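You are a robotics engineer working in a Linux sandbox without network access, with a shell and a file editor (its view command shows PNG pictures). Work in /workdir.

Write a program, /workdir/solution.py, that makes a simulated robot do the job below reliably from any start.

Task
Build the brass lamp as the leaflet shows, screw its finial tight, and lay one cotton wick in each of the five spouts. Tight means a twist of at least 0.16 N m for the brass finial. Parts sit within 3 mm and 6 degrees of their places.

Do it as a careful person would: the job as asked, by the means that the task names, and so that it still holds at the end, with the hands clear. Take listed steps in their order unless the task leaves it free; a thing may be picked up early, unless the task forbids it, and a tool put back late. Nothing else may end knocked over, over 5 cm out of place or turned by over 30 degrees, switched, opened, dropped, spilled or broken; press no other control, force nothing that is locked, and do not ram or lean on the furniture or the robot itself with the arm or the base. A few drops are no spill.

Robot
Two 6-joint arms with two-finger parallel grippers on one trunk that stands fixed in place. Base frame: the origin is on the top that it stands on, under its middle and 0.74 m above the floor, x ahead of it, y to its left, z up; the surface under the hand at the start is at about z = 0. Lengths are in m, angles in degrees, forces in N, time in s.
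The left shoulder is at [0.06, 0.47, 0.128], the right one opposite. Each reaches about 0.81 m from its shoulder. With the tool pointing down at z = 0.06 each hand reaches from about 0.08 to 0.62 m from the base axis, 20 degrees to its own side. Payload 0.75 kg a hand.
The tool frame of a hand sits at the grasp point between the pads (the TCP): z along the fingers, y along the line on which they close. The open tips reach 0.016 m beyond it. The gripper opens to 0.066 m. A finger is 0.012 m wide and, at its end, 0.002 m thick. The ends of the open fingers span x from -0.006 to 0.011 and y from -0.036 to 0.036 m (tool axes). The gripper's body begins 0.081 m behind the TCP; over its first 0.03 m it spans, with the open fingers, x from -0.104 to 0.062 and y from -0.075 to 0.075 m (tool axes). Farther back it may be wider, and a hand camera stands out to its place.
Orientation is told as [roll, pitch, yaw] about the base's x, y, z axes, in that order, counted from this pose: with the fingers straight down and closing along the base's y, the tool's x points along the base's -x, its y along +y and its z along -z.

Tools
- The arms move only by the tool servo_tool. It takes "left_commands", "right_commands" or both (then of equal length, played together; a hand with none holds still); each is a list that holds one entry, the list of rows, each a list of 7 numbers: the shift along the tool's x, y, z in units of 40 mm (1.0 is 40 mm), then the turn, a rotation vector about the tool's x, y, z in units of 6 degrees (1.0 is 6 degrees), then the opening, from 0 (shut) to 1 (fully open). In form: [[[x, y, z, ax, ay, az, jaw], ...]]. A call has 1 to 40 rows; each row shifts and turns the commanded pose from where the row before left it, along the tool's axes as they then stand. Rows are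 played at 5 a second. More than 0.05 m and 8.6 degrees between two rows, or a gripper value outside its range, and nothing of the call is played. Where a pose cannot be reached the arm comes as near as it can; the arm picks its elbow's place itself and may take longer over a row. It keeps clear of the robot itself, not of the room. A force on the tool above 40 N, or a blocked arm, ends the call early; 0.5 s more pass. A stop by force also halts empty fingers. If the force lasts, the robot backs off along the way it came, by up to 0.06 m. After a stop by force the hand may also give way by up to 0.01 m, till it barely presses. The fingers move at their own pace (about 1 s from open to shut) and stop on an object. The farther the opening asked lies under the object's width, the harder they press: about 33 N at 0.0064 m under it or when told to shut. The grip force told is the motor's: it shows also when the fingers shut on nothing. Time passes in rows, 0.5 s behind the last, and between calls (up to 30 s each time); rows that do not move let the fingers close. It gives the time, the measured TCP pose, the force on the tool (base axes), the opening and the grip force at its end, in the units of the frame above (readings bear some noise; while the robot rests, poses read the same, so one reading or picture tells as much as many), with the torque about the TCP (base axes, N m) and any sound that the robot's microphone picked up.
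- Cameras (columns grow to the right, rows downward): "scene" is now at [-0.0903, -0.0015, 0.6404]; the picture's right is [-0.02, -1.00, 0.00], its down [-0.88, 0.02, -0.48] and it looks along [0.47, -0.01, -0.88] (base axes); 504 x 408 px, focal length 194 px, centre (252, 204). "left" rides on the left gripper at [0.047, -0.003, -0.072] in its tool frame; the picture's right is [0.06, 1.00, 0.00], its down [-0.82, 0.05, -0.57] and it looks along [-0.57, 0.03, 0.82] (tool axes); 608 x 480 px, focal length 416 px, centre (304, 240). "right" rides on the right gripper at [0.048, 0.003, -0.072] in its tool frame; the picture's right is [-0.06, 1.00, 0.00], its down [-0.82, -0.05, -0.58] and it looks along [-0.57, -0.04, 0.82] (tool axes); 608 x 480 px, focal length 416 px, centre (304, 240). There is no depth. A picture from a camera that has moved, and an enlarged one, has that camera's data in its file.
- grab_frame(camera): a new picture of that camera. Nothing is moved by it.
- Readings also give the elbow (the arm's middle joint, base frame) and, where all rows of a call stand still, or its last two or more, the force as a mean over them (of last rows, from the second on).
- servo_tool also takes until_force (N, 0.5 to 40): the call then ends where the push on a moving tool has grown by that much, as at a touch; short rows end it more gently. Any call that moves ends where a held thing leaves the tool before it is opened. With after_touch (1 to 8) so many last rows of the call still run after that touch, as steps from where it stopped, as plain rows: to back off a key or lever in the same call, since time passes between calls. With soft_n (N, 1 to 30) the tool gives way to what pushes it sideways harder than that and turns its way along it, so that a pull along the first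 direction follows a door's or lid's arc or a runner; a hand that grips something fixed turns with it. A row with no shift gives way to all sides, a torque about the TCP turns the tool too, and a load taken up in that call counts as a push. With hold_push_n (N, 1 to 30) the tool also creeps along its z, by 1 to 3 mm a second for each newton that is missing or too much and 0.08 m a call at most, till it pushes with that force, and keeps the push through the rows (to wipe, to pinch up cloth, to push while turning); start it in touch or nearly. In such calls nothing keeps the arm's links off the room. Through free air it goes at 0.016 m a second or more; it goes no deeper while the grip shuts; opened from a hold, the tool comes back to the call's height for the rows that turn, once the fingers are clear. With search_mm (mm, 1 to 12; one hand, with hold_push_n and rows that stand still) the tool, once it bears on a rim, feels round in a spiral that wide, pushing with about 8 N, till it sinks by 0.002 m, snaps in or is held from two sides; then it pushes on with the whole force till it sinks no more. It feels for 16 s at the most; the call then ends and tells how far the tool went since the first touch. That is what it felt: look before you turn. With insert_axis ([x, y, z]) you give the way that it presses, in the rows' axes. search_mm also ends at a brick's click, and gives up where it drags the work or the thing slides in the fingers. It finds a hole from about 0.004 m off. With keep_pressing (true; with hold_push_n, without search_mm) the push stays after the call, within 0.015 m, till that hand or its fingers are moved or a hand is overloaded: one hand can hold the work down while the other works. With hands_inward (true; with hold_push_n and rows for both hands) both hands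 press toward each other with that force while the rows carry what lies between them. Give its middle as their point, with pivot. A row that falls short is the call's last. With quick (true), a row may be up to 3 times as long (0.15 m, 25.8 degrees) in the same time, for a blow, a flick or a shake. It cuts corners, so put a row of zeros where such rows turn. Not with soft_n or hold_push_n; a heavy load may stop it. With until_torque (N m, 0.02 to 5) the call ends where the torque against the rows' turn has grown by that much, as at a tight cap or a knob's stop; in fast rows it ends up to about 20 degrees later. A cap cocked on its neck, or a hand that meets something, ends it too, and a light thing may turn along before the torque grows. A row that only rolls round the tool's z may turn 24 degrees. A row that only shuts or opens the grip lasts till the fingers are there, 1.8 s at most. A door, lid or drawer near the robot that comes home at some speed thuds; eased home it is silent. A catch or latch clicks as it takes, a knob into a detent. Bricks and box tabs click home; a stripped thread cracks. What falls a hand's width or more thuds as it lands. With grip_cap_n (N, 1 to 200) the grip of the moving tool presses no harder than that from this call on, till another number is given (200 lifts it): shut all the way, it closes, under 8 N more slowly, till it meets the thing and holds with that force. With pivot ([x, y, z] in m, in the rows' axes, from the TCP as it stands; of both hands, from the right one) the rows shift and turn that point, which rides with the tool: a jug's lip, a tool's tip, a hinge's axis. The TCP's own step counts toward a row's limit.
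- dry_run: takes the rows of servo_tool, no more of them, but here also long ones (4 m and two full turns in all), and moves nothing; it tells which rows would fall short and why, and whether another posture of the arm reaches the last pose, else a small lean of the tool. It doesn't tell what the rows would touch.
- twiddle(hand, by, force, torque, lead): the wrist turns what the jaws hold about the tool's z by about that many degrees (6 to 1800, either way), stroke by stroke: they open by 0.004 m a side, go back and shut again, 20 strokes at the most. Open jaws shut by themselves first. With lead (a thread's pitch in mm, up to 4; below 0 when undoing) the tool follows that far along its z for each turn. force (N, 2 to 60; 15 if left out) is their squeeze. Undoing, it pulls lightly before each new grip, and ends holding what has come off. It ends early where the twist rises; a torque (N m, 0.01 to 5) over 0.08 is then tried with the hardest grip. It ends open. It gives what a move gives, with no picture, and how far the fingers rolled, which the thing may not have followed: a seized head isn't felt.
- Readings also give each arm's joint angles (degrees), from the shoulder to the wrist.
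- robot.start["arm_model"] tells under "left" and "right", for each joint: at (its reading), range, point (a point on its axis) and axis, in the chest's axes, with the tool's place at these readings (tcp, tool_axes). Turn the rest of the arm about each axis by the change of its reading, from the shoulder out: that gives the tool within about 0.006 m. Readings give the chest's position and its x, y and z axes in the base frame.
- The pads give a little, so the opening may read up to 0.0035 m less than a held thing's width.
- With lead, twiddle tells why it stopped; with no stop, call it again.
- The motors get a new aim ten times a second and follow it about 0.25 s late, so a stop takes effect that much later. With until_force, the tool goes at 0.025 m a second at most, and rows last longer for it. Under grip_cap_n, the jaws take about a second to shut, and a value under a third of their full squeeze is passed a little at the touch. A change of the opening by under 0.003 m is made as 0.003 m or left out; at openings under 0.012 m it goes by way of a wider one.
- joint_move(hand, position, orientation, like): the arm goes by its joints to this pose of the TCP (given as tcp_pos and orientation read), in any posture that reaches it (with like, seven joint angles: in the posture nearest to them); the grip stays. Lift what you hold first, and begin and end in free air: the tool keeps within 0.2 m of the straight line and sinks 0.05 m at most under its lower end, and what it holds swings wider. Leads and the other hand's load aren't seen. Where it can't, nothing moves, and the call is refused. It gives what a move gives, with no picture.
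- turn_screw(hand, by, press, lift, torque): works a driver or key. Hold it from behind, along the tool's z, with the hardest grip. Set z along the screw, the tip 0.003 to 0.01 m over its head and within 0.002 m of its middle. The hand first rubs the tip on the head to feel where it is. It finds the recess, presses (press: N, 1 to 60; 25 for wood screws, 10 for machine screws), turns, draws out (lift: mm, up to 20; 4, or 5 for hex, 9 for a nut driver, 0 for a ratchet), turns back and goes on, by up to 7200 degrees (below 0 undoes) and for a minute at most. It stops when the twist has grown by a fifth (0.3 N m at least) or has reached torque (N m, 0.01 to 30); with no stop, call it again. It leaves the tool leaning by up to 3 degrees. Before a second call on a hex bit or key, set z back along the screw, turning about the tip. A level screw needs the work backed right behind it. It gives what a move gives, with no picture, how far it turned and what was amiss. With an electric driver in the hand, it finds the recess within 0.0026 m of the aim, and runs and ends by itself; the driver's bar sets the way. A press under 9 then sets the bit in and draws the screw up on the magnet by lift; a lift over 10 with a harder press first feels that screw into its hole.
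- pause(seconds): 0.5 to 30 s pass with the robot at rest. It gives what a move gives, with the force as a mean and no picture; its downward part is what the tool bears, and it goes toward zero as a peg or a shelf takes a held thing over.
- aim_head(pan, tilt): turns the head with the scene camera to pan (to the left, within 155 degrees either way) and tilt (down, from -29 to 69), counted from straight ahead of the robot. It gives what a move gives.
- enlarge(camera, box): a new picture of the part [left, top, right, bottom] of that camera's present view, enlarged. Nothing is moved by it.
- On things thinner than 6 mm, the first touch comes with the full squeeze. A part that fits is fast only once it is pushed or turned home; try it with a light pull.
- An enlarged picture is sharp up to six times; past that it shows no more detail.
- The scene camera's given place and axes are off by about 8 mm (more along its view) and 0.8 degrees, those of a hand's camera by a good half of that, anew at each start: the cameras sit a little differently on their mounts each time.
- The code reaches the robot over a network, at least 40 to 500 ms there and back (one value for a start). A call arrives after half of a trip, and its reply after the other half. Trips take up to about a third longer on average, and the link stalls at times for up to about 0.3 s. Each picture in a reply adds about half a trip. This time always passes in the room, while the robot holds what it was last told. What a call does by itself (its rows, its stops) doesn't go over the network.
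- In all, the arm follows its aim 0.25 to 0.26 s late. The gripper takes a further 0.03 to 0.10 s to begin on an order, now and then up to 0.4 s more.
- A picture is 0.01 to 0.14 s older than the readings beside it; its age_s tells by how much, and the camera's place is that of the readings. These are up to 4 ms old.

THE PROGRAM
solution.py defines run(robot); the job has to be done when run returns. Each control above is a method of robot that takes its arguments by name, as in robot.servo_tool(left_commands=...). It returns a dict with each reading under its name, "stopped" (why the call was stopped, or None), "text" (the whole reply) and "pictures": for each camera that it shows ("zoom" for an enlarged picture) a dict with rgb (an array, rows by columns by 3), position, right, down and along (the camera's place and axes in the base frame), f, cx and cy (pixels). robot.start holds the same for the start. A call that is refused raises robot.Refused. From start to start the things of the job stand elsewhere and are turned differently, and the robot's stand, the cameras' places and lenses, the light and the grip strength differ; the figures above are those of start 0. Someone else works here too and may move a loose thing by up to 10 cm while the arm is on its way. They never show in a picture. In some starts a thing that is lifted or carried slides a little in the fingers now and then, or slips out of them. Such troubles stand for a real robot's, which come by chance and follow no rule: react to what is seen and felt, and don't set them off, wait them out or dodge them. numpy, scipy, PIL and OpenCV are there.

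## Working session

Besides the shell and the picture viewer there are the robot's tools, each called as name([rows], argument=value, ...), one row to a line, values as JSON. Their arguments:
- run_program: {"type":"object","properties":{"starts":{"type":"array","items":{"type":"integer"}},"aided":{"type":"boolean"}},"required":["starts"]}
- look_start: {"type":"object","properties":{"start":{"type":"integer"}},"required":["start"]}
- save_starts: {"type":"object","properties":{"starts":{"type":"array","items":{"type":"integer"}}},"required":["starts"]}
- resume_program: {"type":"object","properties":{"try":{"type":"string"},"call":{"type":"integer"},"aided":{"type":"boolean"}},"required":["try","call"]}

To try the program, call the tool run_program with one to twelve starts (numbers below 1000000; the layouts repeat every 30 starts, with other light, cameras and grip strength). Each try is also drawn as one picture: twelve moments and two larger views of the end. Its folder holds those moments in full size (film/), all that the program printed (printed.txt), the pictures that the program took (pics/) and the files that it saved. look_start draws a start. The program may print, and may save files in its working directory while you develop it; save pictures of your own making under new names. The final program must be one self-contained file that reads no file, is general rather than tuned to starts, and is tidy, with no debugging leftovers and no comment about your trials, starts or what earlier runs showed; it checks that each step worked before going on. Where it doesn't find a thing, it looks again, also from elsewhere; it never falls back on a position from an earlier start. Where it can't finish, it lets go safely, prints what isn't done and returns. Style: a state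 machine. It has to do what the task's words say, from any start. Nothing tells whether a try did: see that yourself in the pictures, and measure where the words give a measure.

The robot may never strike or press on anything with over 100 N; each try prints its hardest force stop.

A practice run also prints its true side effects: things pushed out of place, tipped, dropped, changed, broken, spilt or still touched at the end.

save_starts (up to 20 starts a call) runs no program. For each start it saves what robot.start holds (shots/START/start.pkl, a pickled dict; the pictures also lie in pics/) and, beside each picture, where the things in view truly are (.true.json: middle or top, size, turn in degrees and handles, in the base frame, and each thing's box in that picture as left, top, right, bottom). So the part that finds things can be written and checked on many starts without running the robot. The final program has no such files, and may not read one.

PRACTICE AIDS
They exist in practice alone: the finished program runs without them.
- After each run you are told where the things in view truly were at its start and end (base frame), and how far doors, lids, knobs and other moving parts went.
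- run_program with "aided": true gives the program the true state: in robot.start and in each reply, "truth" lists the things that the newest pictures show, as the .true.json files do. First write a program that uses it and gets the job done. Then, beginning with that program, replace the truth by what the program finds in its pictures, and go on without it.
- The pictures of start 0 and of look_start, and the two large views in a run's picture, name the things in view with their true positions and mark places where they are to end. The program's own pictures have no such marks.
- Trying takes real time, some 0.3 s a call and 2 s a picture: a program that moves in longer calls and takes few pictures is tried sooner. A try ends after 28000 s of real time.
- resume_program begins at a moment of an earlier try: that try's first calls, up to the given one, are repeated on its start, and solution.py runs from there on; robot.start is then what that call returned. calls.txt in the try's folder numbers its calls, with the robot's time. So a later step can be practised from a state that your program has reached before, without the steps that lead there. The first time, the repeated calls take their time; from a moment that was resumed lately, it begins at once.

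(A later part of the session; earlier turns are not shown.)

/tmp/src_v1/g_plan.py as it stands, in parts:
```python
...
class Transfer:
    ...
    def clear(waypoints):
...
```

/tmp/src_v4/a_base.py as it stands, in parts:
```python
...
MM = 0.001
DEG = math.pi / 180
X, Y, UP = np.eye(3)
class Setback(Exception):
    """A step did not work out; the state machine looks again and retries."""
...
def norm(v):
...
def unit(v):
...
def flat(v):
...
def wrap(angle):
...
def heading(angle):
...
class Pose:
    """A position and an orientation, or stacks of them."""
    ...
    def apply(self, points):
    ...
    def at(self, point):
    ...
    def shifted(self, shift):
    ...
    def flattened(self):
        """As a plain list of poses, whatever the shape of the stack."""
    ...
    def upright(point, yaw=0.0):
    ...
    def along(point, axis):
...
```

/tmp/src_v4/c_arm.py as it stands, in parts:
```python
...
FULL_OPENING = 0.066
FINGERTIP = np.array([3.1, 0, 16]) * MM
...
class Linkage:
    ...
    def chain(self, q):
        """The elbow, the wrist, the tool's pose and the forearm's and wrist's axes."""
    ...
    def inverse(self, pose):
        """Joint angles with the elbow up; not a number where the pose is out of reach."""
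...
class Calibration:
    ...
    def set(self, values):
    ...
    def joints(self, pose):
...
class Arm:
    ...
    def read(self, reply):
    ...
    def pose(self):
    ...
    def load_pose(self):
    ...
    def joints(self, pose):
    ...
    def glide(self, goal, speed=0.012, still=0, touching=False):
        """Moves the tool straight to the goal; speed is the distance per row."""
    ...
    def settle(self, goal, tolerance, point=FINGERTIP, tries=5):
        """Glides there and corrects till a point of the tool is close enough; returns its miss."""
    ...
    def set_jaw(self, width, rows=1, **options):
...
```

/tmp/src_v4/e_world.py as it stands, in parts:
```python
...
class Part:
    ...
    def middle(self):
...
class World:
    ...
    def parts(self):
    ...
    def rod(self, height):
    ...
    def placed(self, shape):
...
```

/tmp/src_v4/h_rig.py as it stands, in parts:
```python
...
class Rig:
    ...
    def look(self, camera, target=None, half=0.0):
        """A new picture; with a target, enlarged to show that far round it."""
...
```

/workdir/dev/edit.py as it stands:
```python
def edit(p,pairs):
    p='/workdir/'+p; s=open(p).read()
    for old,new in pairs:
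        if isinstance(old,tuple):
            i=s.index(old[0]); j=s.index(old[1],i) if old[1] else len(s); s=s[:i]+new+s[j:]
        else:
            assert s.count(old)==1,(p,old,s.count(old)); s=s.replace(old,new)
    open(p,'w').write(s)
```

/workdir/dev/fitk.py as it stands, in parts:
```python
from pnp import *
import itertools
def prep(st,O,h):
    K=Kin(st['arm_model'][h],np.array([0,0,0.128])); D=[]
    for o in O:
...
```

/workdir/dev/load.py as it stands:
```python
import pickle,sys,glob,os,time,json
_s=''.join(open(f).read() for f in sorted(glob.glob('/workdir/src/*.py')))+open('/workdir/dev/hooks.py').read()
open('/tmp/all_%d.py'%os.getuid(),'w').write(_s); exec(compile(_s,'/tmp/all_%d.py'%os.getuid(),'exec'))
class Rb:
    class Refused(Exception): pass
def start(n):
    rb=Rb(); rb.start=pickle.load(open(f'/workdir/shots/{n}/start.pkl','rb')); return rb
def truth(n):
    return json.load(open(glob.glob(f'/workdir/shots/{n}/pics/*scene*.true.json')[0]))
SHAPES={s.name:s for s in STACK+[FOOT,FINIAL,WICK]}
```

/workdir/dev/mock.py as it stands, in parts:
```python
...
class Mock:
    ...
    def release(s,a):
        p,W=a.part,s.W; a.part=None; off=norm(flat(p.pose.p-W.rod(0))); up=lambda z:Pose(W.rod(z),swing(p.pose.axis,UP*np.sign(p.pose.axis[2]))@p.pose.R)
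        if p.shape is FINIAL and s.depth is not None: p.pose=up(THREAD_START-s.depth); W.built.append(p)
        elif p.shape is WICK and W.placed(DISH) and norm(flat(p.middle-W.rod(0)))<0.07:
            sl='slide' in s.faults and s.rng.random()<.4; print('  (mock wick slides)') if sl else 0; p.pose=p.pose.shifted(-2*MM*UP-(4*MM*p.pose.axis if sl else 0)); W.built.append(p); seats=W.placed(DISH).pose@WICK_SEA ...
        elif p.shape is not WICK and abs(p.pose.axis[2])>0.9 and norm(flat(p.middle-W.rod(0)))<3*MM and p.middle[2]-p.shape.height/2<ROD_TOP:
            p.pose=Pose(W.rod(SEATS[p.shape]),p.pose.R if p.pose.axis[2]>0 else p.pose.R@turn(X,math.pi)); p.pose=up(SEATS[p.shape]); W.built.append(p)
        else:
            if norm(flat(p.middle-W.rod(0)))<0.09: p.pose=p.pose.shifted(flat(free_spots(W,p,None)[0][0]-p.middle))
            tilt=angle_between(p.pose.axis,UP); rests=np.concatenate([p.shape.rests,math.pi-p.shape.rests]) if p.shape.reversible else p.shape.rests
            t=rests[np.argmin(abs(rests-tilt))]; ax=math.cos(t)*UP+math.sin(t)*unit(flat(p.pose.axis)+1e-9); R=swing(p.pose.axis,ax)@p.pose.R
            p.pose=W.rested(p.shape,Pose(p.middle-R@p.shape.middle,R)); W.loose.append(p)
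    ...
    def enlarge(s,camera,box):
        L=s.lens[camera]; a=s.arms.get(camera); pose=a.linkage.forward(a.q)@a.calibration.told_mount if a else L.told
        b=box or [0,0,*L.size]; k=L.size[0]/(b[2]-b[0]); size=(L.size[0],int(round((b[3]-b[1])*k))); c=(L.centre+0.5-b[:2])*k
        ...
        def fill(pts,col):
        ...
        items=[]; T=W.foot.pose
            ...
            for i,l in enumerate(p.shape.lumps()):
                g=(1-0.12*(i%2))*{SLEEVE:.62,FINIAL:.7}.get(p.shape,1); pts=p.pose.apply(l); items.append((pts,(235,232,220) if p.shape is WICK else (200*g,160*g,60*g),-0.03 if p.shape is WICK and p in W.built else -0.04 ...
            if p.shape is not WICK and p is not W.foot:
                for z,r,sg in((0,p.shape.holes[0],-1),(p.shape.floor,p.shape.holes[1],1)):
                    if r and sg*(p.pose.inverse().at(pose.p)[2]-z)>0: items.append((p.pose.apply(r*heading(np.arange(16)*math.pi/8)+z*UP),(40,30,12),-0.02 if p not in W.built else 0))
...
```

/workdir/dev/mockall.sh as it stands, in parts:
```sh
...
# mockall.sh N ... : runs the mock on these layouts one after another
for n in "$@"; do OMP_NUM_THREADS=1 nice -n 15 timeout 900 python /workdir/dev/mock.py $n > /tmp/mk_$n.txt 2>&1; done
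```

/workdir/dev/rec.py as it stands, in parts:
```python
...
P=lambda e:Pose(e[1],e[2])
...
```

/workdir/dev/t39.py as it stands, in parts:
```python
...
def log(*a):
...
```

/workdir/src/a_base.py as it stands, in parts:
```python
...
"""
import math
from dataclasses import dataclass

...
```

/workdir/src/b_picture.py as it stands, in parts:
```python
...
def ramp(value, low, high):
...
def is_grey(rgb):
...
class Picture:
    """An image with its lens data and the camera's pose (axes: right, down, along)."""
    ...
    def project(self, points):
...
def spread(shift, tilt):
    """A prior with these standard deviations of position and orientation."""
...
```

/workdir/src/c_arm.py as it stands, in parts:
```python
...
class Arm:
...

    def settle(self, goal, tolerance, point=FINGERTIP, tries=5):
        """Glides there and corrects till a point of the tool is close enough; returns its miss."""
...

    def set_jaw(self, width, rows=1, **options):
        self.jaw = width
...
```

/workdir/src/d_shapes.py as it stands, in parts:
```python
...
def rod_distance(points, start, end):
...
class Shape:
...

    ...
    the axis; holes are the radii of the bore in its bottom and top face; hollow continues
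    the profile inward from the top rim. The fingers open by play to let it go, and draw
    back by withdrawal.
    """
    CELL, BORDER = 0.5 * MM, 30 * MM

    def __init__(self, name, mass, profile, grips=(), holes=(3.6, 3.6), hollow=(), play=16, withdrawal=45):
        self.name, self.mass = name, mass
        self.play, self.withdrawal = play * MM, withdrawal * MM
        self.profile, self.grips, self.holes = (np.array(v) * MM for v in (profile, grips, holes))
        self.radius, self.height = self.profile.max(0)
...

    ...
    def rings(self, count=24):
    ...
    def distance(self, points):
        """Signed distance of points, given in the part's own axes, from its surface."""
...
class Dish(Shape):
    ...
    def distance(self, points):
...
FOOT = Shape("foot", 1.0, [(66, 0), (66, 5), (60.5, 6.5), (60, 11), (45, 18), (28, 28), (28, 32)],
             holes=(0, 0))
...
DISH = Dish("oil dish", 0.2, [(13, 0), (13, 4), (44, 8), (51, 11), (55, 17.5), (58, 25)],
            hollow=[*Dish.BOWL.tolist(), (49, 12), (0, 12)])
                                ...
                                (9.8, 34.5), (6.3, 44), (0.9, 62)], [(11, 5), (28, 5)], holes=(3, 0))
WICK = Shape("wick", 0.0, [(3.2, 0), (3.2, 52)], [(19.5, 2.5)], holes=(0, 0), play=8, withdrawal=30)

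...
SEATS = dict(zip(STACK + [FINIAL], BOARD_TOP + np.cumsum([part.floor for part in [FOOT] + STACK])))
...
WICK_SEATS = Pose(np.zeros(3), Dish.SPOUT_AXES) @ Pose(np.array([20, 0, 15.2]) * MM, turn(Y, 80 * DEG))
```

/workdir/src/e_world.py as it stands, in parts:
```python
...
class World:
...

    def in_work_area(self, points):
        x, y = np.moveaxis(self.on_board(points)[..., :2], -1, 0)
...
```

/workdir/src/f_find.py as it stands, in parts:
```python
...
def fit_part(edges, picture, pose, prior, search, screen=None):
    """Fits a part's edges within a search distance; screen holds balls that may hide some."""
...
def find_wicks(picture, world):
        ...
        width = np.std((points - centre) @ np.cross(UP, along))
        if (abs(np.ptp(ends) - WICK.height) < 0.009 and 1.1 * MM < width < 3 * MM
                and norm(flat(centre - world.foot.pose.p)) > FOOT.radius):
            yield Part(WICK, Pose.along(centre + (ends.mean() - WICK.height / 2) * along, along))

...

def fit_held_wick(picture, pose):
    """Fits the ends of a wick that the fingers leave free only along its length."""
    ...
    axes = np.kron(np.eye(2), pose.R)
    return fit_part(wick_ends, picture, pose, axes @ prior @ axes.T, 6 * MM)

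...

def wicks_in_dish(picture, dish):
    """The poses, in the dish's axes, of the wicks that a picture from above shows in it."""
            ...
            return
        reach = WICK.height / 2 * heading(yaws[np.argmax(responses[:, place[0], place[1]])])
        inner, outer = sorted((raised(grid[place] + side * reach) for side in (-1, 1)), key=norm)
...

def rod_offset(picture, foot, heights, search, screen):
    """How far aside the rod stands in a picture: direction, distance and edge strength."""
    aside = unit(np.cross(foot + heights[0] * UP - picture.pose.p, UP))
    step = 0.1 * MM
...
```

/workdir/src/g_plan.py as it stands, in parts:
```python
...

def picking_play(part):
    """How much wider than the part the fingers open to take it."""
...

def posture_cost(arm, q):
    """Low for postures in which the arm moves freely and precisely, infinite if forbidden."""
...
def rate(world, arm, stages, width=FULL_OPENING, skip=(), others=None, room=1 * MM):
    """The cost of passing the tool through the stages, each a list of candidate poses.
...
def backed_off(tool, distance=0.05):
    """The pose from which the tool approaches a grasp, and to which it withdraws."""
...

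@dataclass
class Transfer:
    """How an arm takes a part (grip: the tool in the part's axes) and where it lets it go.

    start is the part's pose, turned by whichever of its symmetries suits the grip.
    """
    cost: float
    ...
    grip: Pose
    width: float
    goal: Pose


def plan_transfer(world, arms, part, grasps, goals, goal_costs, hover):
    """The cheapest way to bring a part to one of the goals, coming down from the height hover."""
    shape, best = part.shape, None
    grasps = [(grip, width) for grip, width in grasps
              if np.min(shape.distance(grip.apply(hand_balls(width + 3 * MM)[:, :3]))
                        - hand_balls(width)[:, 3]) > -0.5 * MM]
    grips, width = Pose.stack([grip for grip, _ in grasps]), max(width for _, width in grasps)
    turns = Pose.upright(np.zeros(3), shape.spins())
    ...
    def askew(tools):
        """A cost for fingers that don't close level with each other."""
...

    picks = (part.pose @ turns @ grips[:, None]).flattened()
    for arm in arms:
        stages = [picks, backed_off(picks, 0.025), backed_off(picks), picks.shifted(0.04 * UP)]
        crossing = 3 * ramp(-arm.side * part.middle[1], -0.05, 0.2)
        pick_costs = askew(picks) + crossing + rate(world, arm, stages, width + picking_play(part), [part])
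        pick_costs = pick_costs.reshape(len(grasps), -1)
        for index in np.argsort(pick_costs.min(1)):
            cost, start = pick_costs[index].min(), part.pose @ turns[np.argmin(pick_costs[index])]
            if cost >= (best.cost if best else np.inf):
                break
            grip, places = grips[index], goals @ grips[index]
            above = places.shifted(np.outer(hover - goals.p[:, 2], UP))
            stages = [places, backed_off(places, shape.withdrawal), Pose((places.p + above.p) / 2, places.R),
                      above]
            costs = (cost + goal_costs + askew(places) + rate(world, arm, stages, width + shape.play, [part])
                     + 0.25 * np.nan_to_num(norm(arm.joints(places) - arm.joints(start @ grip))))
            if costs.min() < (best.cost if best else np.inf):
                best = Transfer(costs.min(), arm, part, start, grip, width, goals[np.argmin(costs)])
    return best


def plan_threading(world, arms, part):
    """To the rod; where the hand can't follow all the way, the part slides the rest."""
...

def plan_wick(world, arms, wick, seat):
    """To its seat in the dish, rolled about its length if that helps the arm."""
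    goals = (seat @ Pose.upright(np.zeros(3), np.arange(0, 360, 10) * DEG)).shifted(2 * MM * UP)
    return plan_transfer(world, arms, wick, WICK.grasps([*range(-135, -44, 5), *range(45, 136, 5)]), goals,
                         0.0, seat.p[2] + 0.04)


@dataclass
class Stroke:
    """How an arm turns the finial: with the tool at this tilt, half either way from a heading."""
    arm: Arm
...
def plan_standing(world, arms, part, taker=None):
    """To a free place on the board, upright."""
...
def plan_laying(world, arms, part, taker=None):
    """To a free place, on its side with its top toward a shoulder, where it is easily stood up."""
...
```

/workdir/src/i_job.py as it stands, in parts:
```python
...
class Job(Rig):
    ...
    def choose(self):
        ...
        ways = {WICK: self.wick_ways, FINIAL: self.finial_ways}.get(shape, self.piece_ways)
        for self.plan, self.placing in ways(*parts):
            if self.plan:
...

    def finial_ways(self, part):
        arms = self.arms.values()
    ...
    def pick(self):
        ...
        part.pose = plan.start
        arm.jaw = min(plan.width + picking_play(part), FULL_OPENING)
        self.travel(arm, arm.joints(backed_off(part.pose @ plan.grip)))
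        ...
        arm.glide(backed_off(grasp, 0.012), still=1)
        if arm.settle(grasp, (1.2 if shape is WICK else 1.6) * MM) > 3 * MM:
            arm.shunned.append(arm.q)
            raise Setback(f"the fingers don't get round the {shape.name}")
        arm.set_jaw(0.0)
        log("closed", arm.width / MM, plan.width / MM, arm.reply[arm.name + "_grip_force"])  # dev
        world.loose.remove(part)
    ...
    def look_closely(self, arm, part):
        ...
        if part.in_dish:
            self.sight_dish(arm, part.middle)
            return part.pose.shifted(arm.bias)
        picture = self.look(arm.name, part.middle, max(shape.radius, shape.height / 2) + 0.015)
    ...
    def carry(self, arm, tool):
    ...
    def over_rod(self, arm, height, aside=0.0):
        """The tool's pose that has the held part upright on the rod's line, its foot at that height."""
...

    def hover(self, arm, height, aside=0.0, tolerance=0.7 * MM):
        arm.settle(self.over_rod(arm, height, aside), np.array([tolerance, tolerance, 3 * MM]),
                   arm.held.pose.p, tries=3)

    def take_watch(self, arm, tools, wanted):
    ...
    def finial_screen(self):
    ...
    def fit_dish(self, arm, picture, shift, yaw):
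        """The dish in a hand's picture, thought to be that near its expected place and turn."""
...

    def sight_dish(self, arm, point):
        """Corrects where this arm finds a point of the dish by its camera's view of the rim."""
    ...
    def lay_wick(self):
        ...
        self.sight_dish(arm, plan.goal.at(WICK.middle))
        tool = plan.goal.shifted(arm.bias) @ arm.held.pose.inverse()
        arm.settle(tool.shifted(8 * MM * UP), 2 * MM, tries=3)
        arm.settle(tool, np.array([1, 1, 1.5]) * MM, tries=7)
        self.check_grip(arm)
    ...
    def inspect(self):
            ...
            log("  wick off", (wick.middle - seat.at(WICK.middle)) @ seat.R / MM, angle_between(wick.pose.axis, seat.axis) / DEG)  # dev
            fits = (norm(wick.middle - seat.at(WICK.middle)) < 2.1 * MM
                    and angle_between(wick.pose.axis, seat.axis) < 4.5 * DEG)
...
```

```bash
cd /workdir && cat > /tmp/e1.py <<'E'
exec(open('/workdir/dev/edit.py').read())
edit('src/c_arm.py', [(("    def settle(self", "    def set_jaw"), '''    def settle(self, goal, tolerance, point=FINGERTIP, tries=8):
        """Glides there and corrects till a point of the tool is close enough; returns its miss."""
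        for attempt in range(tries):
            self.glide(goal, speed=0.008, still=2)
            miss = self.pose.at(point) - goal.at(point)
            log("     settle", miss / MM)  # dev
            blocked = attempt > 0 and norm(miss) > 8 * MM
            if blocked or norm(miss / tolerance) < 1.12 ** attempt:
                break
        return norm(miss)

''')])
edit('src/d_shapes.py', [
('''    the profile inward from the top rim. The fingers open by play to let it go, and draw
    back by withdrawal.
''', '''    the profile inward from the top rim. The fingers press with at most squeeze (N), open by
    play to let it go, and draw back by withdrawal.
'''),
('''    def __init__(self, name, mass, profile, grips=(), holes=(3.6, 3.6), hollow=(), play=16, withdrawal=45):
        self.name, self.mass = name, mass
''', '''    def __init__(self, name, mass, profile, grips=(), holes=(3.6, 3.6), hollow=(),
                 squeeze=200, play=16, withdrawal=45):
        self.name, self.mass, self.squeeze = name, mass, squeeze
'''),
('''[(19.5, 2.5)], holes=(0, 0), play=8, withdrawal=30)''', '''[(21.5, 3.8), (19.5, 2.3)], holes=(0, 0),
             squeeze=15, play=8, withdrawal=30)'''),
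])
edit('src/f_find.py', [
('''        if (abs(np.ptp(ends) - WICK.height) < 0.009 and 1.1 * MM < width < 3 * MM
                and norm(flat(centre - world.foot.pose.p)) > FOOT.radius):
''', '''        if (abs(np.ptp(ends) - WICK.height) < 0.009 and 1.1 * MM < width < 3 * MM
                and not world.behind_lamp(picture.pose.p, centre)):
'''),
('''def fit_held_wick(picture, pose):''', '''def fit_held_wick(picture, pose, screen):'''),
('''axes @ prior @ axes.T, 6 * MM)''', '''axes @ prior @ axes.T, 6 * MM, screen)'''),
('''def wicks_in_dish(picture, dish):''', '''def lying_in_dish(middle, along):
    """The pose of a wick that lies there: on the dish's floor, in a spout or across the rim."""
    seat = WICK_SEATS[0]
    steps = np.linspace(-0.5, 0.5, 27) * WICK.height
    points = flat(middle) + np.outer(steps, along)
    radius = norm(points)
    aside = radius * np.abs(wrap(5 * np.arctan2(points[:, 1], points[:, 0]))) / 5
    spout = (radius > 50 * MM) * (radius - seat.p[0]) * seat.axis[2] / seat.axis[0]
    rim = np.interp(radius, np.array([48, 53, 58, 61]) * MM, [0, 13 * MM, 13 * MM, 0])
    heights = seat.p[2] + np.where(aside < 5 * MM, spout, rim)
    slopes = np.arange(-0.5, 0.5, 0.01)
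    lowest = np.max(heights - np.outer(slopes, steps), 1)
    best = np.argmin(lowest + 1 * MM * np.abs(slopes))
    axis = unit(along + slopes[best] * UP)
    return Pose.along(flat(middle) + lowest[best] * UP - WICK.height / 2 * axis, axis)


def wicks_in_dish(picture, dish):'''),
(('''        reach = WICK.height / 2 * heading(yaws''', '''

def rod_offset'''), '''        middle, along = flat(grid[place]), heading(yaws[np.argmax(responses[:, place[0], place[1]])])
        along *= math.copysign(1, along @ middle)
        reach = WICK.height / 2 * along
        scores[rod_distance(flat(grid), middle - reach, middle + reach) < 5 * MM] = 0
        yield lying_in_dish(middle - 0.4 * MM * along, along)  # the raised end looks a little long
'''),
])
edit('src/e_world.py', [
('''    def in_work_area(self''', '''    def behind_lamp(self, eye, point):
        """Whether the foot or the dish is in the way from the eye to a point on the board."""
        share = (SEATS[DISH] + 0.022 - point[2]) / (eye[2] - point[2])
        if self.placed(DISH) and share < 1 and norm(flat(point + share * (eye - point) - self.rod(0))) < 0.08:
            return True
        return norm(flat(point - self.rod(0))) < FOOT.radius

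    def in_work_area(self''')])
edit('src/g_plan.py', [
(('''def picking_play''', '''def posture_cost'''), ''),
('''    start is the part's pose, turned by whichever of its symmetries suits the grip.
''', '''    start is the part's pose, turned by whichever of its symmetries suits the grip. The
    fingers come with the given opening and stop at width.
'''),
('''    width: float
    goal: Pose
''', '''    opening: float
    width: float
    goal: Pose
'''),
('''def plan_transfer(world, arms, part, grasps, goals, goal_costs, hover):
    """The cheapest way to bring a part to one of the goals, coming down from the height hover."""
    shape, best = part.shape, None
''', '''def plan_transfer(world, arms, part, grasps, goals, goal_costs, hover):
    """The cheapest way to bring a part to one of the goals, coming down from the height hover.

    The fingers open less wide where there is no room for more.
    """
    shape, best = part.shape, None
'''),
(('''    for arm in arms:
        stages = [picks, backed''', '''def plan_threading'''), '''    stages = [picks, backed_off(picks, 0.025), backed_off(picks), picks.shifted(0.04 * UP)]
    for opening in (width + 16 * MM, width + 8 * MM)[int(part.in_dish):]:
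        for arm in arms:
            crossing = 3 * ramp(-arm.side * part.middle[1], -0.05, 0.2)
            pick_costs = askew(picks) + crossing + rate(world, arm, stages, opening, [part])
            pick_costs = pick_costs.reshape(len(grasps), -1)
            for index in np.argsort(pick_costs.min(1)):
                if pick_costs[index].min() >= (best.cost if best else np.inf):
                    break
                grip, start = grips[index], part.pose @ turns[np.argmin(pick_costs[index])]
                costs = pick_costs[index].min() + placing_costs(arm, start, grip)
                if costs.min() < (best.cost if best else np.inf):
                    best = Transfer(costs.min(), arm, part, start, grip, opening, width,
                                    goals[np.argmin(costs)])
        if best:
            return best
    return None


'''),
('''    picks = (part.pose @ turns @ grips[:, None]).flattened()
''', '''    def placing_costs(arm, start, grip):
        places = goals @ grip
        rise = np.outer(hover - goals.p[:, 2], UP)
        stages = [places, backed_off(places, shape.withdrawal), places.shifted(rise / 2),
                  places.shifted(rise)]
        way = np.nan_to_num(norm(arm.joints(places) - arm.joints(start @ grip)))
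        return goal_costs + askew(places) + rate(world, arm, stages, width + shape.play, [part]) + way / 4

    picks = (part.pose @ turns @ grips[:, None]).flattened()
'''),
(('''def plan_wick''', '''@dataclass
class Stroke'''), '''def plan_wick(world, arms, wick, seat):
    """To its seat in the dish, rolled about its length if that helps; with the deeper grip if possible."""
    goals = (seat @ Pose.upright(np.zeros(3), np.arange(0, 360, 10) * DEG)).shifted(0.7 * MM * UP)
    tilts = [*range(-135, -44, 5), *range(45, 136, 5)]
    grasps, hover = list(WICK.grasps(tilts)), seat.p[2] + 0.04
    return (plan_transfer(world, arms, wick, grasps[:len(tilts)], goals, 0.0, hover)
            or plan_transfer(world, arms, wick, grasps[len(tilts):], goals, 0.0, hover))


'''),
])
edit('src/i_job.py', [
('''        for self.plan, self.placing in ways(*parts):''', '''        for self.plan, self.placing in itertools.chain(ways(*parts), self.clearing_ways(parts[0])):'''),
('''    def finial_ways(self''', '''    def clearing_ways(self, part):
        """Moves a loose brass part that lies so close that it may be in the fingers' way."""
        world, arms = self.world, self.arms.values()
        surface = part.pose.apply(part.shape.rings().reshape(-1, 3))
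        gaps = {other: other.shape.distance(other.pose.inverse().apply(surface)).min()
                for other in world.loose if other is not part and other.shape is not WICK}
        for other in sorted(gaps, key=gaps.get):
            if gaps[other] < 0.04:
                yield plan_standing(world, arms, other), self.set_down
                yield plan_laying(world, arms, other), self.set_down

    def finial_ways(self'''),
('''        arm.jaw = min(plan.width + picking_play(part), FULL_OPENING)''', '''        arm.jaw = min(plan.opening, FULL_OPENING)'''),
('''        if arm.settle(grasp, (1.2 if shape is WICK else 1.6) * MM) > 3 * MM:''',
 '''        if arm.settle(grasp, np.array([1.6, 1.6, 1.2 if shape is WICK else 1.6]) * MM) > 3.5 * MM:'''),
('''        arm.set_jaw(0.0)
        log("closed"''', '''        arm.set_jaw(0.0, grip_cap_n=shape.squeeze)
        log("closed"'''),
('''            self.sight_dish(arm, part.middle)
''', '''            self.sight_dish(arm, self.look(arm.name), part.middle)
'''),
('''        arm.settle(self.over_rod(arm, height, aside), np.array([tolerance, tolerance, 3 * MM]),
                   arm.held.pose.p, tries=3)
''', '''        tolerances = np.array([tolerance, tolerance, 3 * MM])
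        if arm.settle(self.over_rod(arm, height), tolerances, arm.held.pose.p, tries=5) > 7 * MM:
            raise Setback(f"the {arm.held.shape.name} doesn't get over the rod")
'''),
('''    def hover(self, arm, height, aside=0.0, tolerance''', '''    def hover(self, arm, height, tolerance'''),
(('''    def sight_dish(self''', '''        tool = plan.goal.shifted(arm.bias) @'''), '''    def sight_dish(self, arm, picture, point):
        """Corrects where this arm finds a point of the dish by its camera's view of the rim."""
        fit = self.fit_dish(arm, picture, 1.5 * MM, 1 * DEG)
        shift = (fit.pose @ self.world.placed(DISH).pose.inverse()).at(point) - point - arm.bias
        if fit.support > 0.4 and fit.count > 12 and norm(shift) < 6 * MM:
            arm.bias = arm.bias + shift

    def lay_wick(self):
        """Lines the held wick up with its spout and lets it go just above it."""
        plan, world, arm = self.plan, self.world, self.plan.arm
        self.carry(arm, (plan.goal @ plan.grip).shifted(0.04 * UP + arm.bias))
        picture = self.look(arm.name)
        self.sight_dish(arm, picture, plan.goal.at(WICK.middle))
        fit = fit_held_wick(picture, arm.load_pose, self.finial_screen())
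        log("held wick", fit.support, fit.count, (fit.pose.p - arm.load_pose.p) @ fit.pose.R / MM)  # dev
        if fit.support > 0.5 and fit.count > 4:
            arm.held.pose = arm.pose.inverse() @ fit.pose
'''),
('''        arm.settle(tool, np.array([1, 1, 1.5]) * MM, tries=7)''', '''        arm.settle(tool, np.array([0.9, 0.9, 1.2]) * MM)'''),
('''            fits = (norm(wick.middle - seat.at(WICK.middle)) < 2.1 * MM''', '''            fits = (norm(wick.middle - seat.at(WICK.middle)) < 2.25 * MM'''),
])
edit('src/a_base.py', [("import math\n", "import itertools\nimport math\n")])
edit('dev/mock.py', [("p.pose.shifted(-2*MM*UP-", "p.pose.shifted(-0.7*MM*UP-")])
E
python /tmp/e1.py && python dev/build.py && cat dev/t35.py | head -30; cat dev/t39.py
```

```text
2730 lines
"""collects top views with truth -> /tmp/tops_RUN.pkl"""
exec(open('/workdir/dev/rec.py').read().split("if __name__")[0])
out=[]
for d in sorted(glob.glob(f'/workdir/runs/{sys.argv[1]}_start*')):
    tag=os.path.basename(d); r=Run(tag)
    for k,(c,l,_) in enumerate(r.snaps):
        if l!='inspect': continue
        for e in r.kept:
            if e.get('kind')=='dish' and c<e['call']<=r.snaps[k+1][0]:
                T=r.record[e['call']-1][2].get('truth') or []
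                f=[t for t in T if 'foot' in t['name']]; W=[t for t in T if 'wick' in t['name'] and t['centre'][2]>0.18]
                job=r.job(c)
                out.append(dict(tag=tag,entry=e,data=r.data(e['picture'][1]),foot=f and f[0]['centre'],wicks=W,truth=T))
                print(tag,e['call'],len(f),len(W))
pickle.dump(out,open(f'/tmp/tops_{sys.argv[1]}.pkl','wb'))
exec(open('/workdir/dev/rec.py').read().split("if __name__")[0])
D=pickle.load(open('/tmp/tops_%s.pkl'%(sys.argv[1] if len(sys.argv)>1 else '016'),'rb')); E=[]; SC=[]
def log(*a):
    if 'wick score' in a[0]: SC.append(a[1])
for d in D:
    e=d['entry']; p=Picture(d['data']); p.pose=Pose(*e['picture'][2:]); pose=P(e['pose'])
    shift=4*MM; prior=spread(shift*np.array([1,1,0.6]),np.array([0.4*DEG,0.4*DEG,3*DEG]))
    fit=fit_part(DISH.bowl_outline,p,pose,prior,2*shift,e['screen'])
    SC.clear(); t0=time.time(); ws=list(wicks_in_dish(p,fit.pose)); dt=time.time()-t0
    tv=np.array([np.array(t['centre'][:2])-d['foot'][:2] for t in d['wicks']]); row=[]
    for w in ws:
        m=(pose.R@w.at(WICK.middle))[:2]; k=np.argmin(norm(tv-m)); seat=WICK_SEATS[np.argmin(norm(WICK_SEATS.at(WICK.middle)-w.at(WICK.middle)))]
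        off=(w.at(WICK.middle)-seat.at(WICK.middle))@seat.R/MM
        row.append('%.1f/%.1f (%.1f,%.1f)'%(norm(m)/MM,norm(tv[k])/MM,off[1],angle_between(w.axis,seat.axis)/DEG)); E.append((norm(m)-norm(tv[k]))/MM)
    print(d['tag'][4:],e['call'],'%.2f'%fit.support,np.array(SC),*row,'%.1fs'%dt)
print(np.mean(E),np.std(E),np.percentile(E,[0,5,95,100]))
```

```bash
cd /workdir && ls /tmp/tops_016.pkl && (OMP_NUM_THREADS=1 python dev/mock.py slide 18 > /tmp/m18.txt 2>&1 &) ; OMP_NUM_THREADS=1 python dev/t39.py 016 | cut -c1-230 | tail -14; sleep 100; tail -30 /tmp/m18.txt | cut -c1-200
```

```text
/tmp/tops_016.pkl
start3 500 0.95 [0.92 0.91 0.84 0.77 0.77] 48.6/48.1 (-0.4,0.8) 45.1/45.1 (0.0,0.4) 45.4/45.5 (0.1,1.5) 45.5/46.3 (-1.2,1.5) 48.3/47.6 (0.2,0.8) 0.9s
start3 526 0.94 [0.92 0.91 0.88 0.88 0.81] 44.3/43.4 (-0.3,0.4) 44.7/45.5 (-0.0,0.4) 45.1/45.1 (0.0,0.4) 48.6/48.1 (-0.4,0.8) 45.0/46.3 (-1.1,1.5) 1.0s
start3 529 0.95 [0.93 0.91 0.84 0.81 0.78] 48.6/48.1 (-0.4,0.8) 45.1/45.1 (0.0,0.4) 44.0/43.4 (0.1,0.4) 45.4/45.5 (0.1,1.5) 45.5/46.3 (-1.2,1.5) 1.2s
start3 542 0.95 [0.92 0.91 0.88 0.88 0.81] 44.3/43.4 (-0.3,0.4) 45.4/45.5 (0.1,0.4) 48.6/48.1 (-0.4,0.8) 45.1/45.1 (0.0,0.4) 45.0/46.3 (-1.1,1.5) 1.2s
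start3 545 0.95 [0.92 0.91 0.87 0.86 0.79] 48.6/48.1 (-0.4,0.8) 45.1/45.1 (0.0,0.4) 45.4/45.5 (0.1,1.5) 44.0/43.4 (0.1,0.4) 45.5/46.3 (-1.2,1.5) 1.2s
start3 576 0.94 [0.92 0.91 0.88 0.88 0.81] 43.9/43.4 (-0.6,0.4) 44.7/45.5 (-0.0,0.4) 48.6/48.1 (-0.4,0.8) 45.1/45.1 (0.0,0.4) 45.0/46.3 (-1.1,1.5) 1.2s
start3 579 0.95 [0.93 0.91 0.88 0.87 0.79] 48.6/48.1 (-0.4,0.8) 45.1/45.1 (0.0,0.4) 44.0/43.4 (0.1,0.4) 45.4/45.5 (0.1,1.5) 45.5/46.3 (-1.2,1.5) 1.2s
start4 466 0.92 [0.93 0.9  0.87 0.84 0.81] 45.8/46.7 (-0.3,0.2) 49.6/49.2 (0.0,3.0) 46.5/46.5 (-0.1,0.2) 46.3/44.4 (-1.2,7.4) 42.4/40.4 (-1.1,1.7) 1.2s
start4 469 0.95 [0.92 0.9  0.9  0.88 0.82] 41.4/40.4 (-0.5,1.7) 46.4/46.7 (0.0,0.2) 46.4/44.4 (-1.7,8.9) 49.6/49.2 (0.0,3.0) 45.8/46.5 (-0.2,0.2) 1.2s
start4 523 0.92 [0.93 0.89 0.88 0.84 0.83] 45.8/46.7 (-0.3,0.2) 44.1/44.3 (0.0,1.5) 46.5/46.5 (-0.1,0.2) 45.0/43.4 (-0.5,1.5) 44.4/43.3 (0.4,0.4) 1.3s
start4 526 0.94 [0.93 0.91 0.9  0.85 0.82] 44.1/43.3 (0.8,0.4) 45.1/43.4 (-1.0,1.5) 46.4/46.7 (0.0,0.2) 44.6/44.3 (-0.5,0.4) 45.8/46.5 (-0.2,0.2) 1.2s
start5 575 0.93 [0.93 0.92 0.83 0.81 0.6 ] 48.6/47.8 (1.6,0.8) 46.8/47.4 (2.2,1.5) 45.6/45.1 (-1.5,0.4) 44.1/44.1 (-0.8,0.4) 46.4/45.4 (-1.6,1.5) 1.5s
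start5 608 0.94 [0.94 0.93 0.81 0.8  0.78] 44.8/44.2 (0.7,0.4) 45.3/45.5 (1.7,0.4) 45.6/45.1 (-1.5,0.4) 46.0/45.6 (-1.4,3.0) 44.1/44.1 (-0.8,0.4) 1.5s
0.07966290688503976 0.7796595045226874 [-2.22 -1.32  1.24  2.02]
[477   809] STATE survey
[481   815] foot again 1.00 62 [-0.19  0.03 -0.13]
[481   815]    foot [324.72 -71.86  28.  ] 0.00 0.00
[481   815] STATE calibrate_arms
[481   815] STATE choose
[481   815] STATE find_dish
[482   815] foot again 0.95 62 [ 0.19 -0.03 -0.15]
[483   815] dish from the head [0.29 0.31 0.3  0.34 0.44 0.7  0.7  0.42 0.4  0.36 0.36 0.32] [ 1.74 -0.11 -2.46] [-0.06  0.48 -0.  ]
[483   815] STATE choose
[483   815] STATE inspect
[485   822] dish 0.38 288 [-1.18  0.04 -1.63] [-0.04  0.01  0.15] [0.35 0.42 0.  ]
Setback: the dish isn't seen from above
[485   822] STATE recover
[487   823] STATE survey
[491   829] foot again 1.00 62 [-0.19  0.03 -0.13]
[491   829]    foot [324.71 -71.86  28.  ] 0.00 0.00
[491   829] STATE calibrate_arms
[491   829] STATE choose
[491   829] STATE find_dish
[492   829] foot again 0.95 62 [ 0.19 -0.03 -0.15]
[493   829] dish from the head [0.28 0.31 0.3  0.34 0.44 0.7  0.7  0.42 0.4  0.36 0.36 0.32] [ 1.74 -0.11 -2.46] [-0.07  0.48 -0.  ]
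[493   829] STATE choose
[493   829] STATE inspect
[495   836] dish 0.38 288 [-1.19  0.1  -1.75] [0.02 0.03 0.16] [0.35 0.42 0.  ]
Setback: the dish isn't seen from above
[495   836] STATE recover
[497   838] STATE finish
Not done: the wicks aren't checked.
[498   844] STATE end
RESULT 18 built 14 tight True loose [] time 844 cpu 90 calls 498
```

```bash
cd /workdir && python - <<'E'
exec(open('/workdir/dev/edit.py').read())
edit('dev/mock.py', [("            if p.shape is not WICK and p is not W.foot:\n", """            if p.shape is DISH and p in W.built and unit(pose.p-p.middle)[2]>0.8:
                A=heading(np.arange(48)*math.pi/24); items.append((p.pose.apply(0.0542*A+0.025*UP),(110,85,30),-0.0125)); items.append((p.pose.apply(0.05*A+0.013*UP),(200,160,60),-0.026))
            if p.shape is not WICK and p is not W.foot:
"""),("-0.03 if p.shape is WICK and p in W.built else -0.04 if","-0.04 if p.shape is WICK and p in W.built else -0.04 if")])
E
(OMP_NUM_THREADS=1 python dev/mock.py slide 18 > /tmp/m18.txt 2>&1 &) ; OMP_NUM_THREADS=1 python dev/mock.py drop10 3 > /tmp/m3.txt 2>&1; sleep 10; grep -E "Setback|mock|RESULT|wick|Trace|Error|dish " /tmp/m18.txt | tail -40 | cut -c1-170;  grep -E "Setback|mock|RESULT|Trace|Error" /tmp/m3.txt | tail -20 | cut -c1-200
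```

```text
[  9     7]    oil dish [ 352.28 -255.15   24.28] 0.37 1.06
[  9     7]    wick [ 215.07 -246.34   23.2 ] 90.00 0.00
[  9     7]    wick [ 215.11 -211.48   23.2 ] 90.00 0.00
[  9     7]    wick [ 215.16 -176.58   23.2 ] 90.00 0.00
[  9     7]    wick [ 215.03 -316.17   23.2 ] 90.00 0.00
[  9     7]    wick [ 215.05 -281.28   23.2 ] 90.00 0.00
[207   368] plan oil dish thread right 0.51 tilt 23.51 goal [0. 0. 1.] [ 58.   7. 122. -29.  54.   6.] [ 70.   5.  88. -21.  75. -39.]
[259   448]    wick [ 215.07 -246.34   23.2 ] 90.00 0.00
[259   448]    wick [ 215.11 -211.48   23.2 ] 90.00 0.00
[259   448]    wick [ 215.16 -176.58   23.2 ] 90.00 0.00
[259   448]    wick [ 215.03 -316.17   23.2 ] 90.00 0.00
[259   448]    wick [ 215.05 -281.28   23.2 ] 90.00 0.00
  (mock drop)
Setback: the right arm was stopped: the held thing left the tool
Setback: the right arm didn't arrive
Traceback (most recent call last):
  File "/workdir/dev/mock.py", line 77, in joint_move
  File "/workdir/dev/mock.py", line 23, in go
AssertionError: out of reach
RESULT 3 built 9 tight True loose ['wick', 'wick', 'wick', 'wick'] time 733 cpu 58 calls 432
```

```bash
cd /workdir && tail -42 /tmp/m3.txt | cut -c1-200; sleep 20; tail -30 /tmp/m18.txt | cut -c1-200
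```

```text
[421   713] plan wick lay_wick right 6.48 tilt 90.00 goal [  0.62  19.99 203.9 ] [  58.   17.  105.    0.   58. -122.] [ 61.  35.  42. -13.  85. -26.]
[421   713] STATE pick
[423   720] close look [  3.14 -35.86   0.  ] 0.67
[423   720] close look [-0.99 -0.85  0.  ] 0.42
[425   724]      settle [-0.55 -0.44  1.52]
[426   725]      settle [-0.12 -0.01 -0.77]
[427   726] closed 5.95 6.40 25.00
[428   728] STATE lay_wick
Setback: the right arm didn't arrive
[429   732] STATE recover
Traceback (most recent call last):
  File "/tmp/all_1000.py", line 2721, in run
    main(JOB[0])
    ~~~~^^^^^^^^
  File "/tmp/all_1000.py", line 2730, in main
    job.run(getattr(job, RESUME[1])) if RESUME else job.run(job.orient)
                                                    ~~~~~~~^^^^^^^^^^^^
  File "/tmp/all_1000.py", line 1912, in run
    state = state()
  File "/tmp/all_1000.py", line 2598, in recover
    arm.jump(arm.q)
    ~~~~~~~~^^^^^^^
  File "/tmp/all_1000.py", line 607, in jump
    self.read(self.robot.joint_move(
              ~~~~~~~~~~~~~~~~~~~~~^
  File "/tmp/all_1000.py", line 2708, in call
    try: reply = getattr(self.robot, name)(**args)
                 ~~~~~~~~~~~~~~~~~~~~~~~~~^^^^^^^^
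  File "/workdir/dev/mock.py", line 77, in joint_move
    a=s.arms[hand]; r,p,y=np.radians(orientation); a.cmd=Pose(np.array(position),turn(UP,y)@turn(Y,p)@turn(X,r)@FINGERS_DOWN); s.go(a); s.time+=1.5; return s.reply()
                                                                                                                               ~~~~^^^
  File "/workdir/dev/mock.py", line 23, in go
    c=a.linkage.inverse(a.cmd.shifted(getattr(a,'noise',0))); assert np.isfinite(c).all(),'out of reach'
                                                                     ~~~~~~~~~~~~~~~~~~^^
AssertionError: out of reach

[432   733] STATE end
RESULT 3 built 9 tight True loose ['wick', 'wick', 'wick', 'wick'] time 733 cpu 58 calls 432
[468   790]    foot [324.72 -71.86  28.  ] 0.00 0.00
[468   790] STATE calibrate_arms
[468   790] STATE choose
[468   790] STATE search
Setback: the wick is nowhere to be seen
[488   821] STATE recover
[490   822] STATE survey
[493   822] foot again 1.00 62 [-0.   -0.   -0.13]
[493   822]    foot [324.71 -71.86  28.  ] 0.00 0.00
[493   822] STATE calibrate_arms
[493   822] STATE choose
[493   822] STATE find_dish
[494   822] foot again 0.95 62 [ 0.19 -0.03 -0.15]
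[495   822] dish from the head [0.27 0.3  0.29 0.37 0.45 0.72 0.72 0.72 0.41 0.35 0.35 0.31] [ 1.68 -0.08 -2.39] [-0.06  0.47 -0.02]
[495   822] STATE choose
[495   822] STATE inspect
[497   829] dish 0.97 288 [-0.74  0.19 -0.17] [0.02 0.1  0.16] [-0.12  0.33 -0.8 ]
[497   829]   wick score 0.17
[497   829] STATE survey
[501   835] foot again 1.00 62 [-0.19  0.03 -0.13]
[501   835]    foot [324.71 -71.86  28.  ] 0.00 0.00
[501   835] STATE calibrate_arms
[501   835] STATE choose
[501   835] STATE search
Setback: the wick is nowhere to be seen
[521   866] STATE recover
[523   867] STATE finish
Not done: 5 of the spouts have no wick in place.
[523   867] STATE end
RESULT 18 built 14 tight True loose [] time 867 cpu 85 calls 523
```

```bash
cd /workdir && grep -h "Setback" runs/016_start*/printed.txt | sort | uniq -c; cat > /tmp/g1.py <<'E'
exec(open('/workdir/dev/rec.py').read().split("if __name__")[0])
def log(*a): pass
D=pickle.load(open('/tmp/tops_016.pkl','rb')); seen=set(); ims=[]
for d in D:
    if d['tag'] in seen: continue
    seen.add(d['tag'])
    e=d['entry']; p=Picture(d['data']); p.pose=Pose(*e['picture'][2:]); pose=P(e['pose'])
    fit=fit_part(DISH.bowl_outline,p,pose,spread(4*MM*np.array([1,1,0.6]),np.array([0.4*DEG,0.4*DEG,3*DEG])),8*MM,e['screen'])
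    g=p.rgb[...,1]; mx=ndimage.maximum_filter(cv2.medianBlur(g,5),121); row=[]
    for w in wicks_in_dish(p,fit.pose):
        px=p.project((fit.pose@w).apply(np.outer(np.linspace(.005,.047,9),UP))).round().astype(int)
        row.append('%3.0f/%3.0f'%(np.median(g[px[:,1],px[:,0]]),np.median(mx[px[:,1],px[:,0]])))
    print(d['tag'],*row); ims.append(cv2.resize(d['data']['rgb'],(380,300)))
ims+= [ims[0]*0]*(-len(ims)%4)
cv2.imwrite('/workdir/pics/a.png',np.vstack([np.hstack(ims[i:i+4]) for i in range(0,len(ims),4)])[...,::-1])
E
python /tmp/g1.py
```

```text
      6 Setback: neither hand can take the oil dish
      2 Setback: neither hand can take the top sleeve
     22 Setback: neither hand can take the wick
      1 Setback: the bell piece isn't seen where it was
      1 Setback: the fingers don't get round the wick
      3 Setback: the left arm can't go straight there
      2 Setback: the left arm finds no free way
      1 Setback: the left arm was stopped: stopped in row 1 (left hand): the force on the tool passed its limit at 40 N (the readings are from after the stop); the commanded pose is now the measured one
      1 Setback: the left arm was stopped: stopped in row 6 (left hand): the force on the tool passed its limit at 41 N (the readings are from after the stop); the commanded pose is now the measured one
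      1 Setback: the left arm was stopped: stopped in row 6 (left hand): the held thing left the tool; the commanded pose is now the measured one
      1 Setback: the oil dish isn't in the fingers as it should be
      1 Setback: the right arm was stopped: stopped in row 11 (right hand): the held thing left the tool; the commanded pose is now the measured one
      1 Setback: the right arm was stopped: stopped in row 15 (right hand): the held thing left the tool; the commanded pose is now the measured one
      1 Setback: the top sleeve and the rod aren't seen well enough
      1 Setback: the top sleeve isn't seen where it was
      5 Setback: the wick is nowhere to be seen
016_start0 186/254 221/255 227/255 224/255 229/255
016_start1 155/251 155/231 194/255 173/255 196/255
016_start13 209/255 233/255 238/255 246/255 236/255
016_start14 154/208 173/216 166/215 165/214 171/215
016_start18 168/232 209/245 194/246 203/245 167/244
016_start2 201/255 197/245 223/255 170/216 197/255
016_start22 125/218 161/237 147/227 178/238 169/238
016_start3 149/248 157/212 197/248 198/252 184/251
016_start4 137/218 132/203 144/236 159/241 175/241
016_start5 186/254 180/224 214/243 215/240 243/255
```

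View /workdir/pics/a.png

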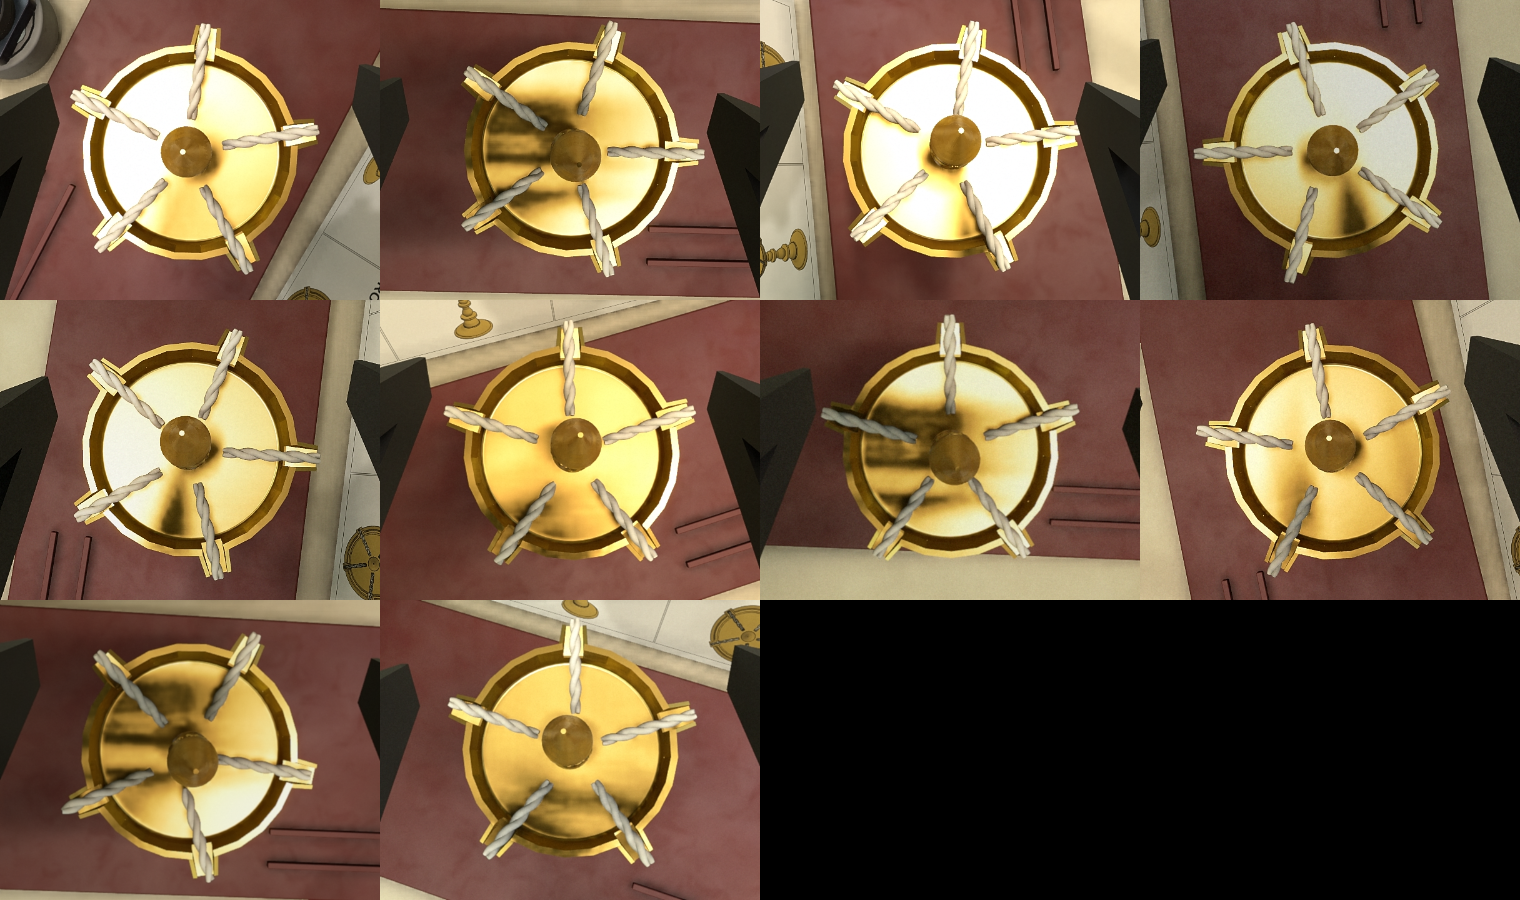

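```bash
cd /workdir && cat > /tmp/g2.py <<'E'
exec(open('/workdir/dev/rec.py').read().split("if __name__")[0])
D=pickle.load(open('/tmp/tops_016.pkl','rb')); SC=[]
def log(*a):
    if 'wick score' in a[0]: SC.append(a[1])
items=[]; seen={}
for d in D:
    seen[d['tag']]=seen.get(d['tag'],0)+1
    if seen[d['tag']]>2: continue
    e=d['entry']; p=Picture(d['data']); p.pose=Pose(*e['picture'][2:]); pose=P(e['pose'])
    fit=fit_part(DISH.bowl_outline,p,pose,spread(4*MM*np.array([1,1,0.6]),np.array([0.4*DEG,0.4*DEG,3*DEG])),8*MM,e['screen'])
    items.append((d,p,p.rgb.copy(),pose,fit))
for k in (1,5,7):
  def cotton_on_brass(picture):
    green = picture.rgb[..., 1]
    even = ndimage.grey_opening(green, k)
    glare = ramp(even / ndimage.maximum_filter(cv2.medianBlur(even, 5), 121), 0.94, 0.98)
    return is_grey(picture.rgb) * (1 - glare)
  for gain in (1,1.12):
    E=[]; S=[]; n=0
    for d,p,rgb,pose,fit in items:
        p.rgb=np.minimum(rgb*gain,255); SC.clear(); ws=list(wicks_in_dish(p,fit.pose)); S.append(min(SC)); n+=len(ws)
        tv=np.array([np.array(t['centre'][:2])-d['foot'][:2] for t in d['wicks']])
        for w in ws:
            m=(pose.R@w.at(WICK.middle))[:2]; j=np.argmin(norm(tv-m)); E.append((norm(m)-norm(tv[j]))/MM)
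    print(k,gain,n,5*len(items),np.sort(S)[:5],'%.2f %.2f'%(np.mean(E),np.std(E)),np.percentile(E,[0,100]),flush=True)
E
python /tmp/g2.py
```

```text
1 1 85 85 [0.5  0.6  0.68 0.74 0.76] 0.12 0.72 [-1.55  2.02]
1 1.12 79 85 [0.31 0.34 0.37 0.52 0.6 ] 0.07 0.84 [-3.79  2.02]
5 1 85 85 [0.59 0.63 0.67 0.73 0.75] 0.14 0.71 [-1.38  2.02]
5 1.12 79 85 [0.34 0.39 0.42 0.59 0.65] 0.15 0.71 [-1.38  2.35]
7 1 85 85 [0.63 0.71 0.71 0.72 0.73] 0.10 0.73 [-1.8   2.02]
7 1.12 83 85 [0.36 0.37 0.59 0.64 0.72] 0.09 0.81 [-3.11  2.35]
```

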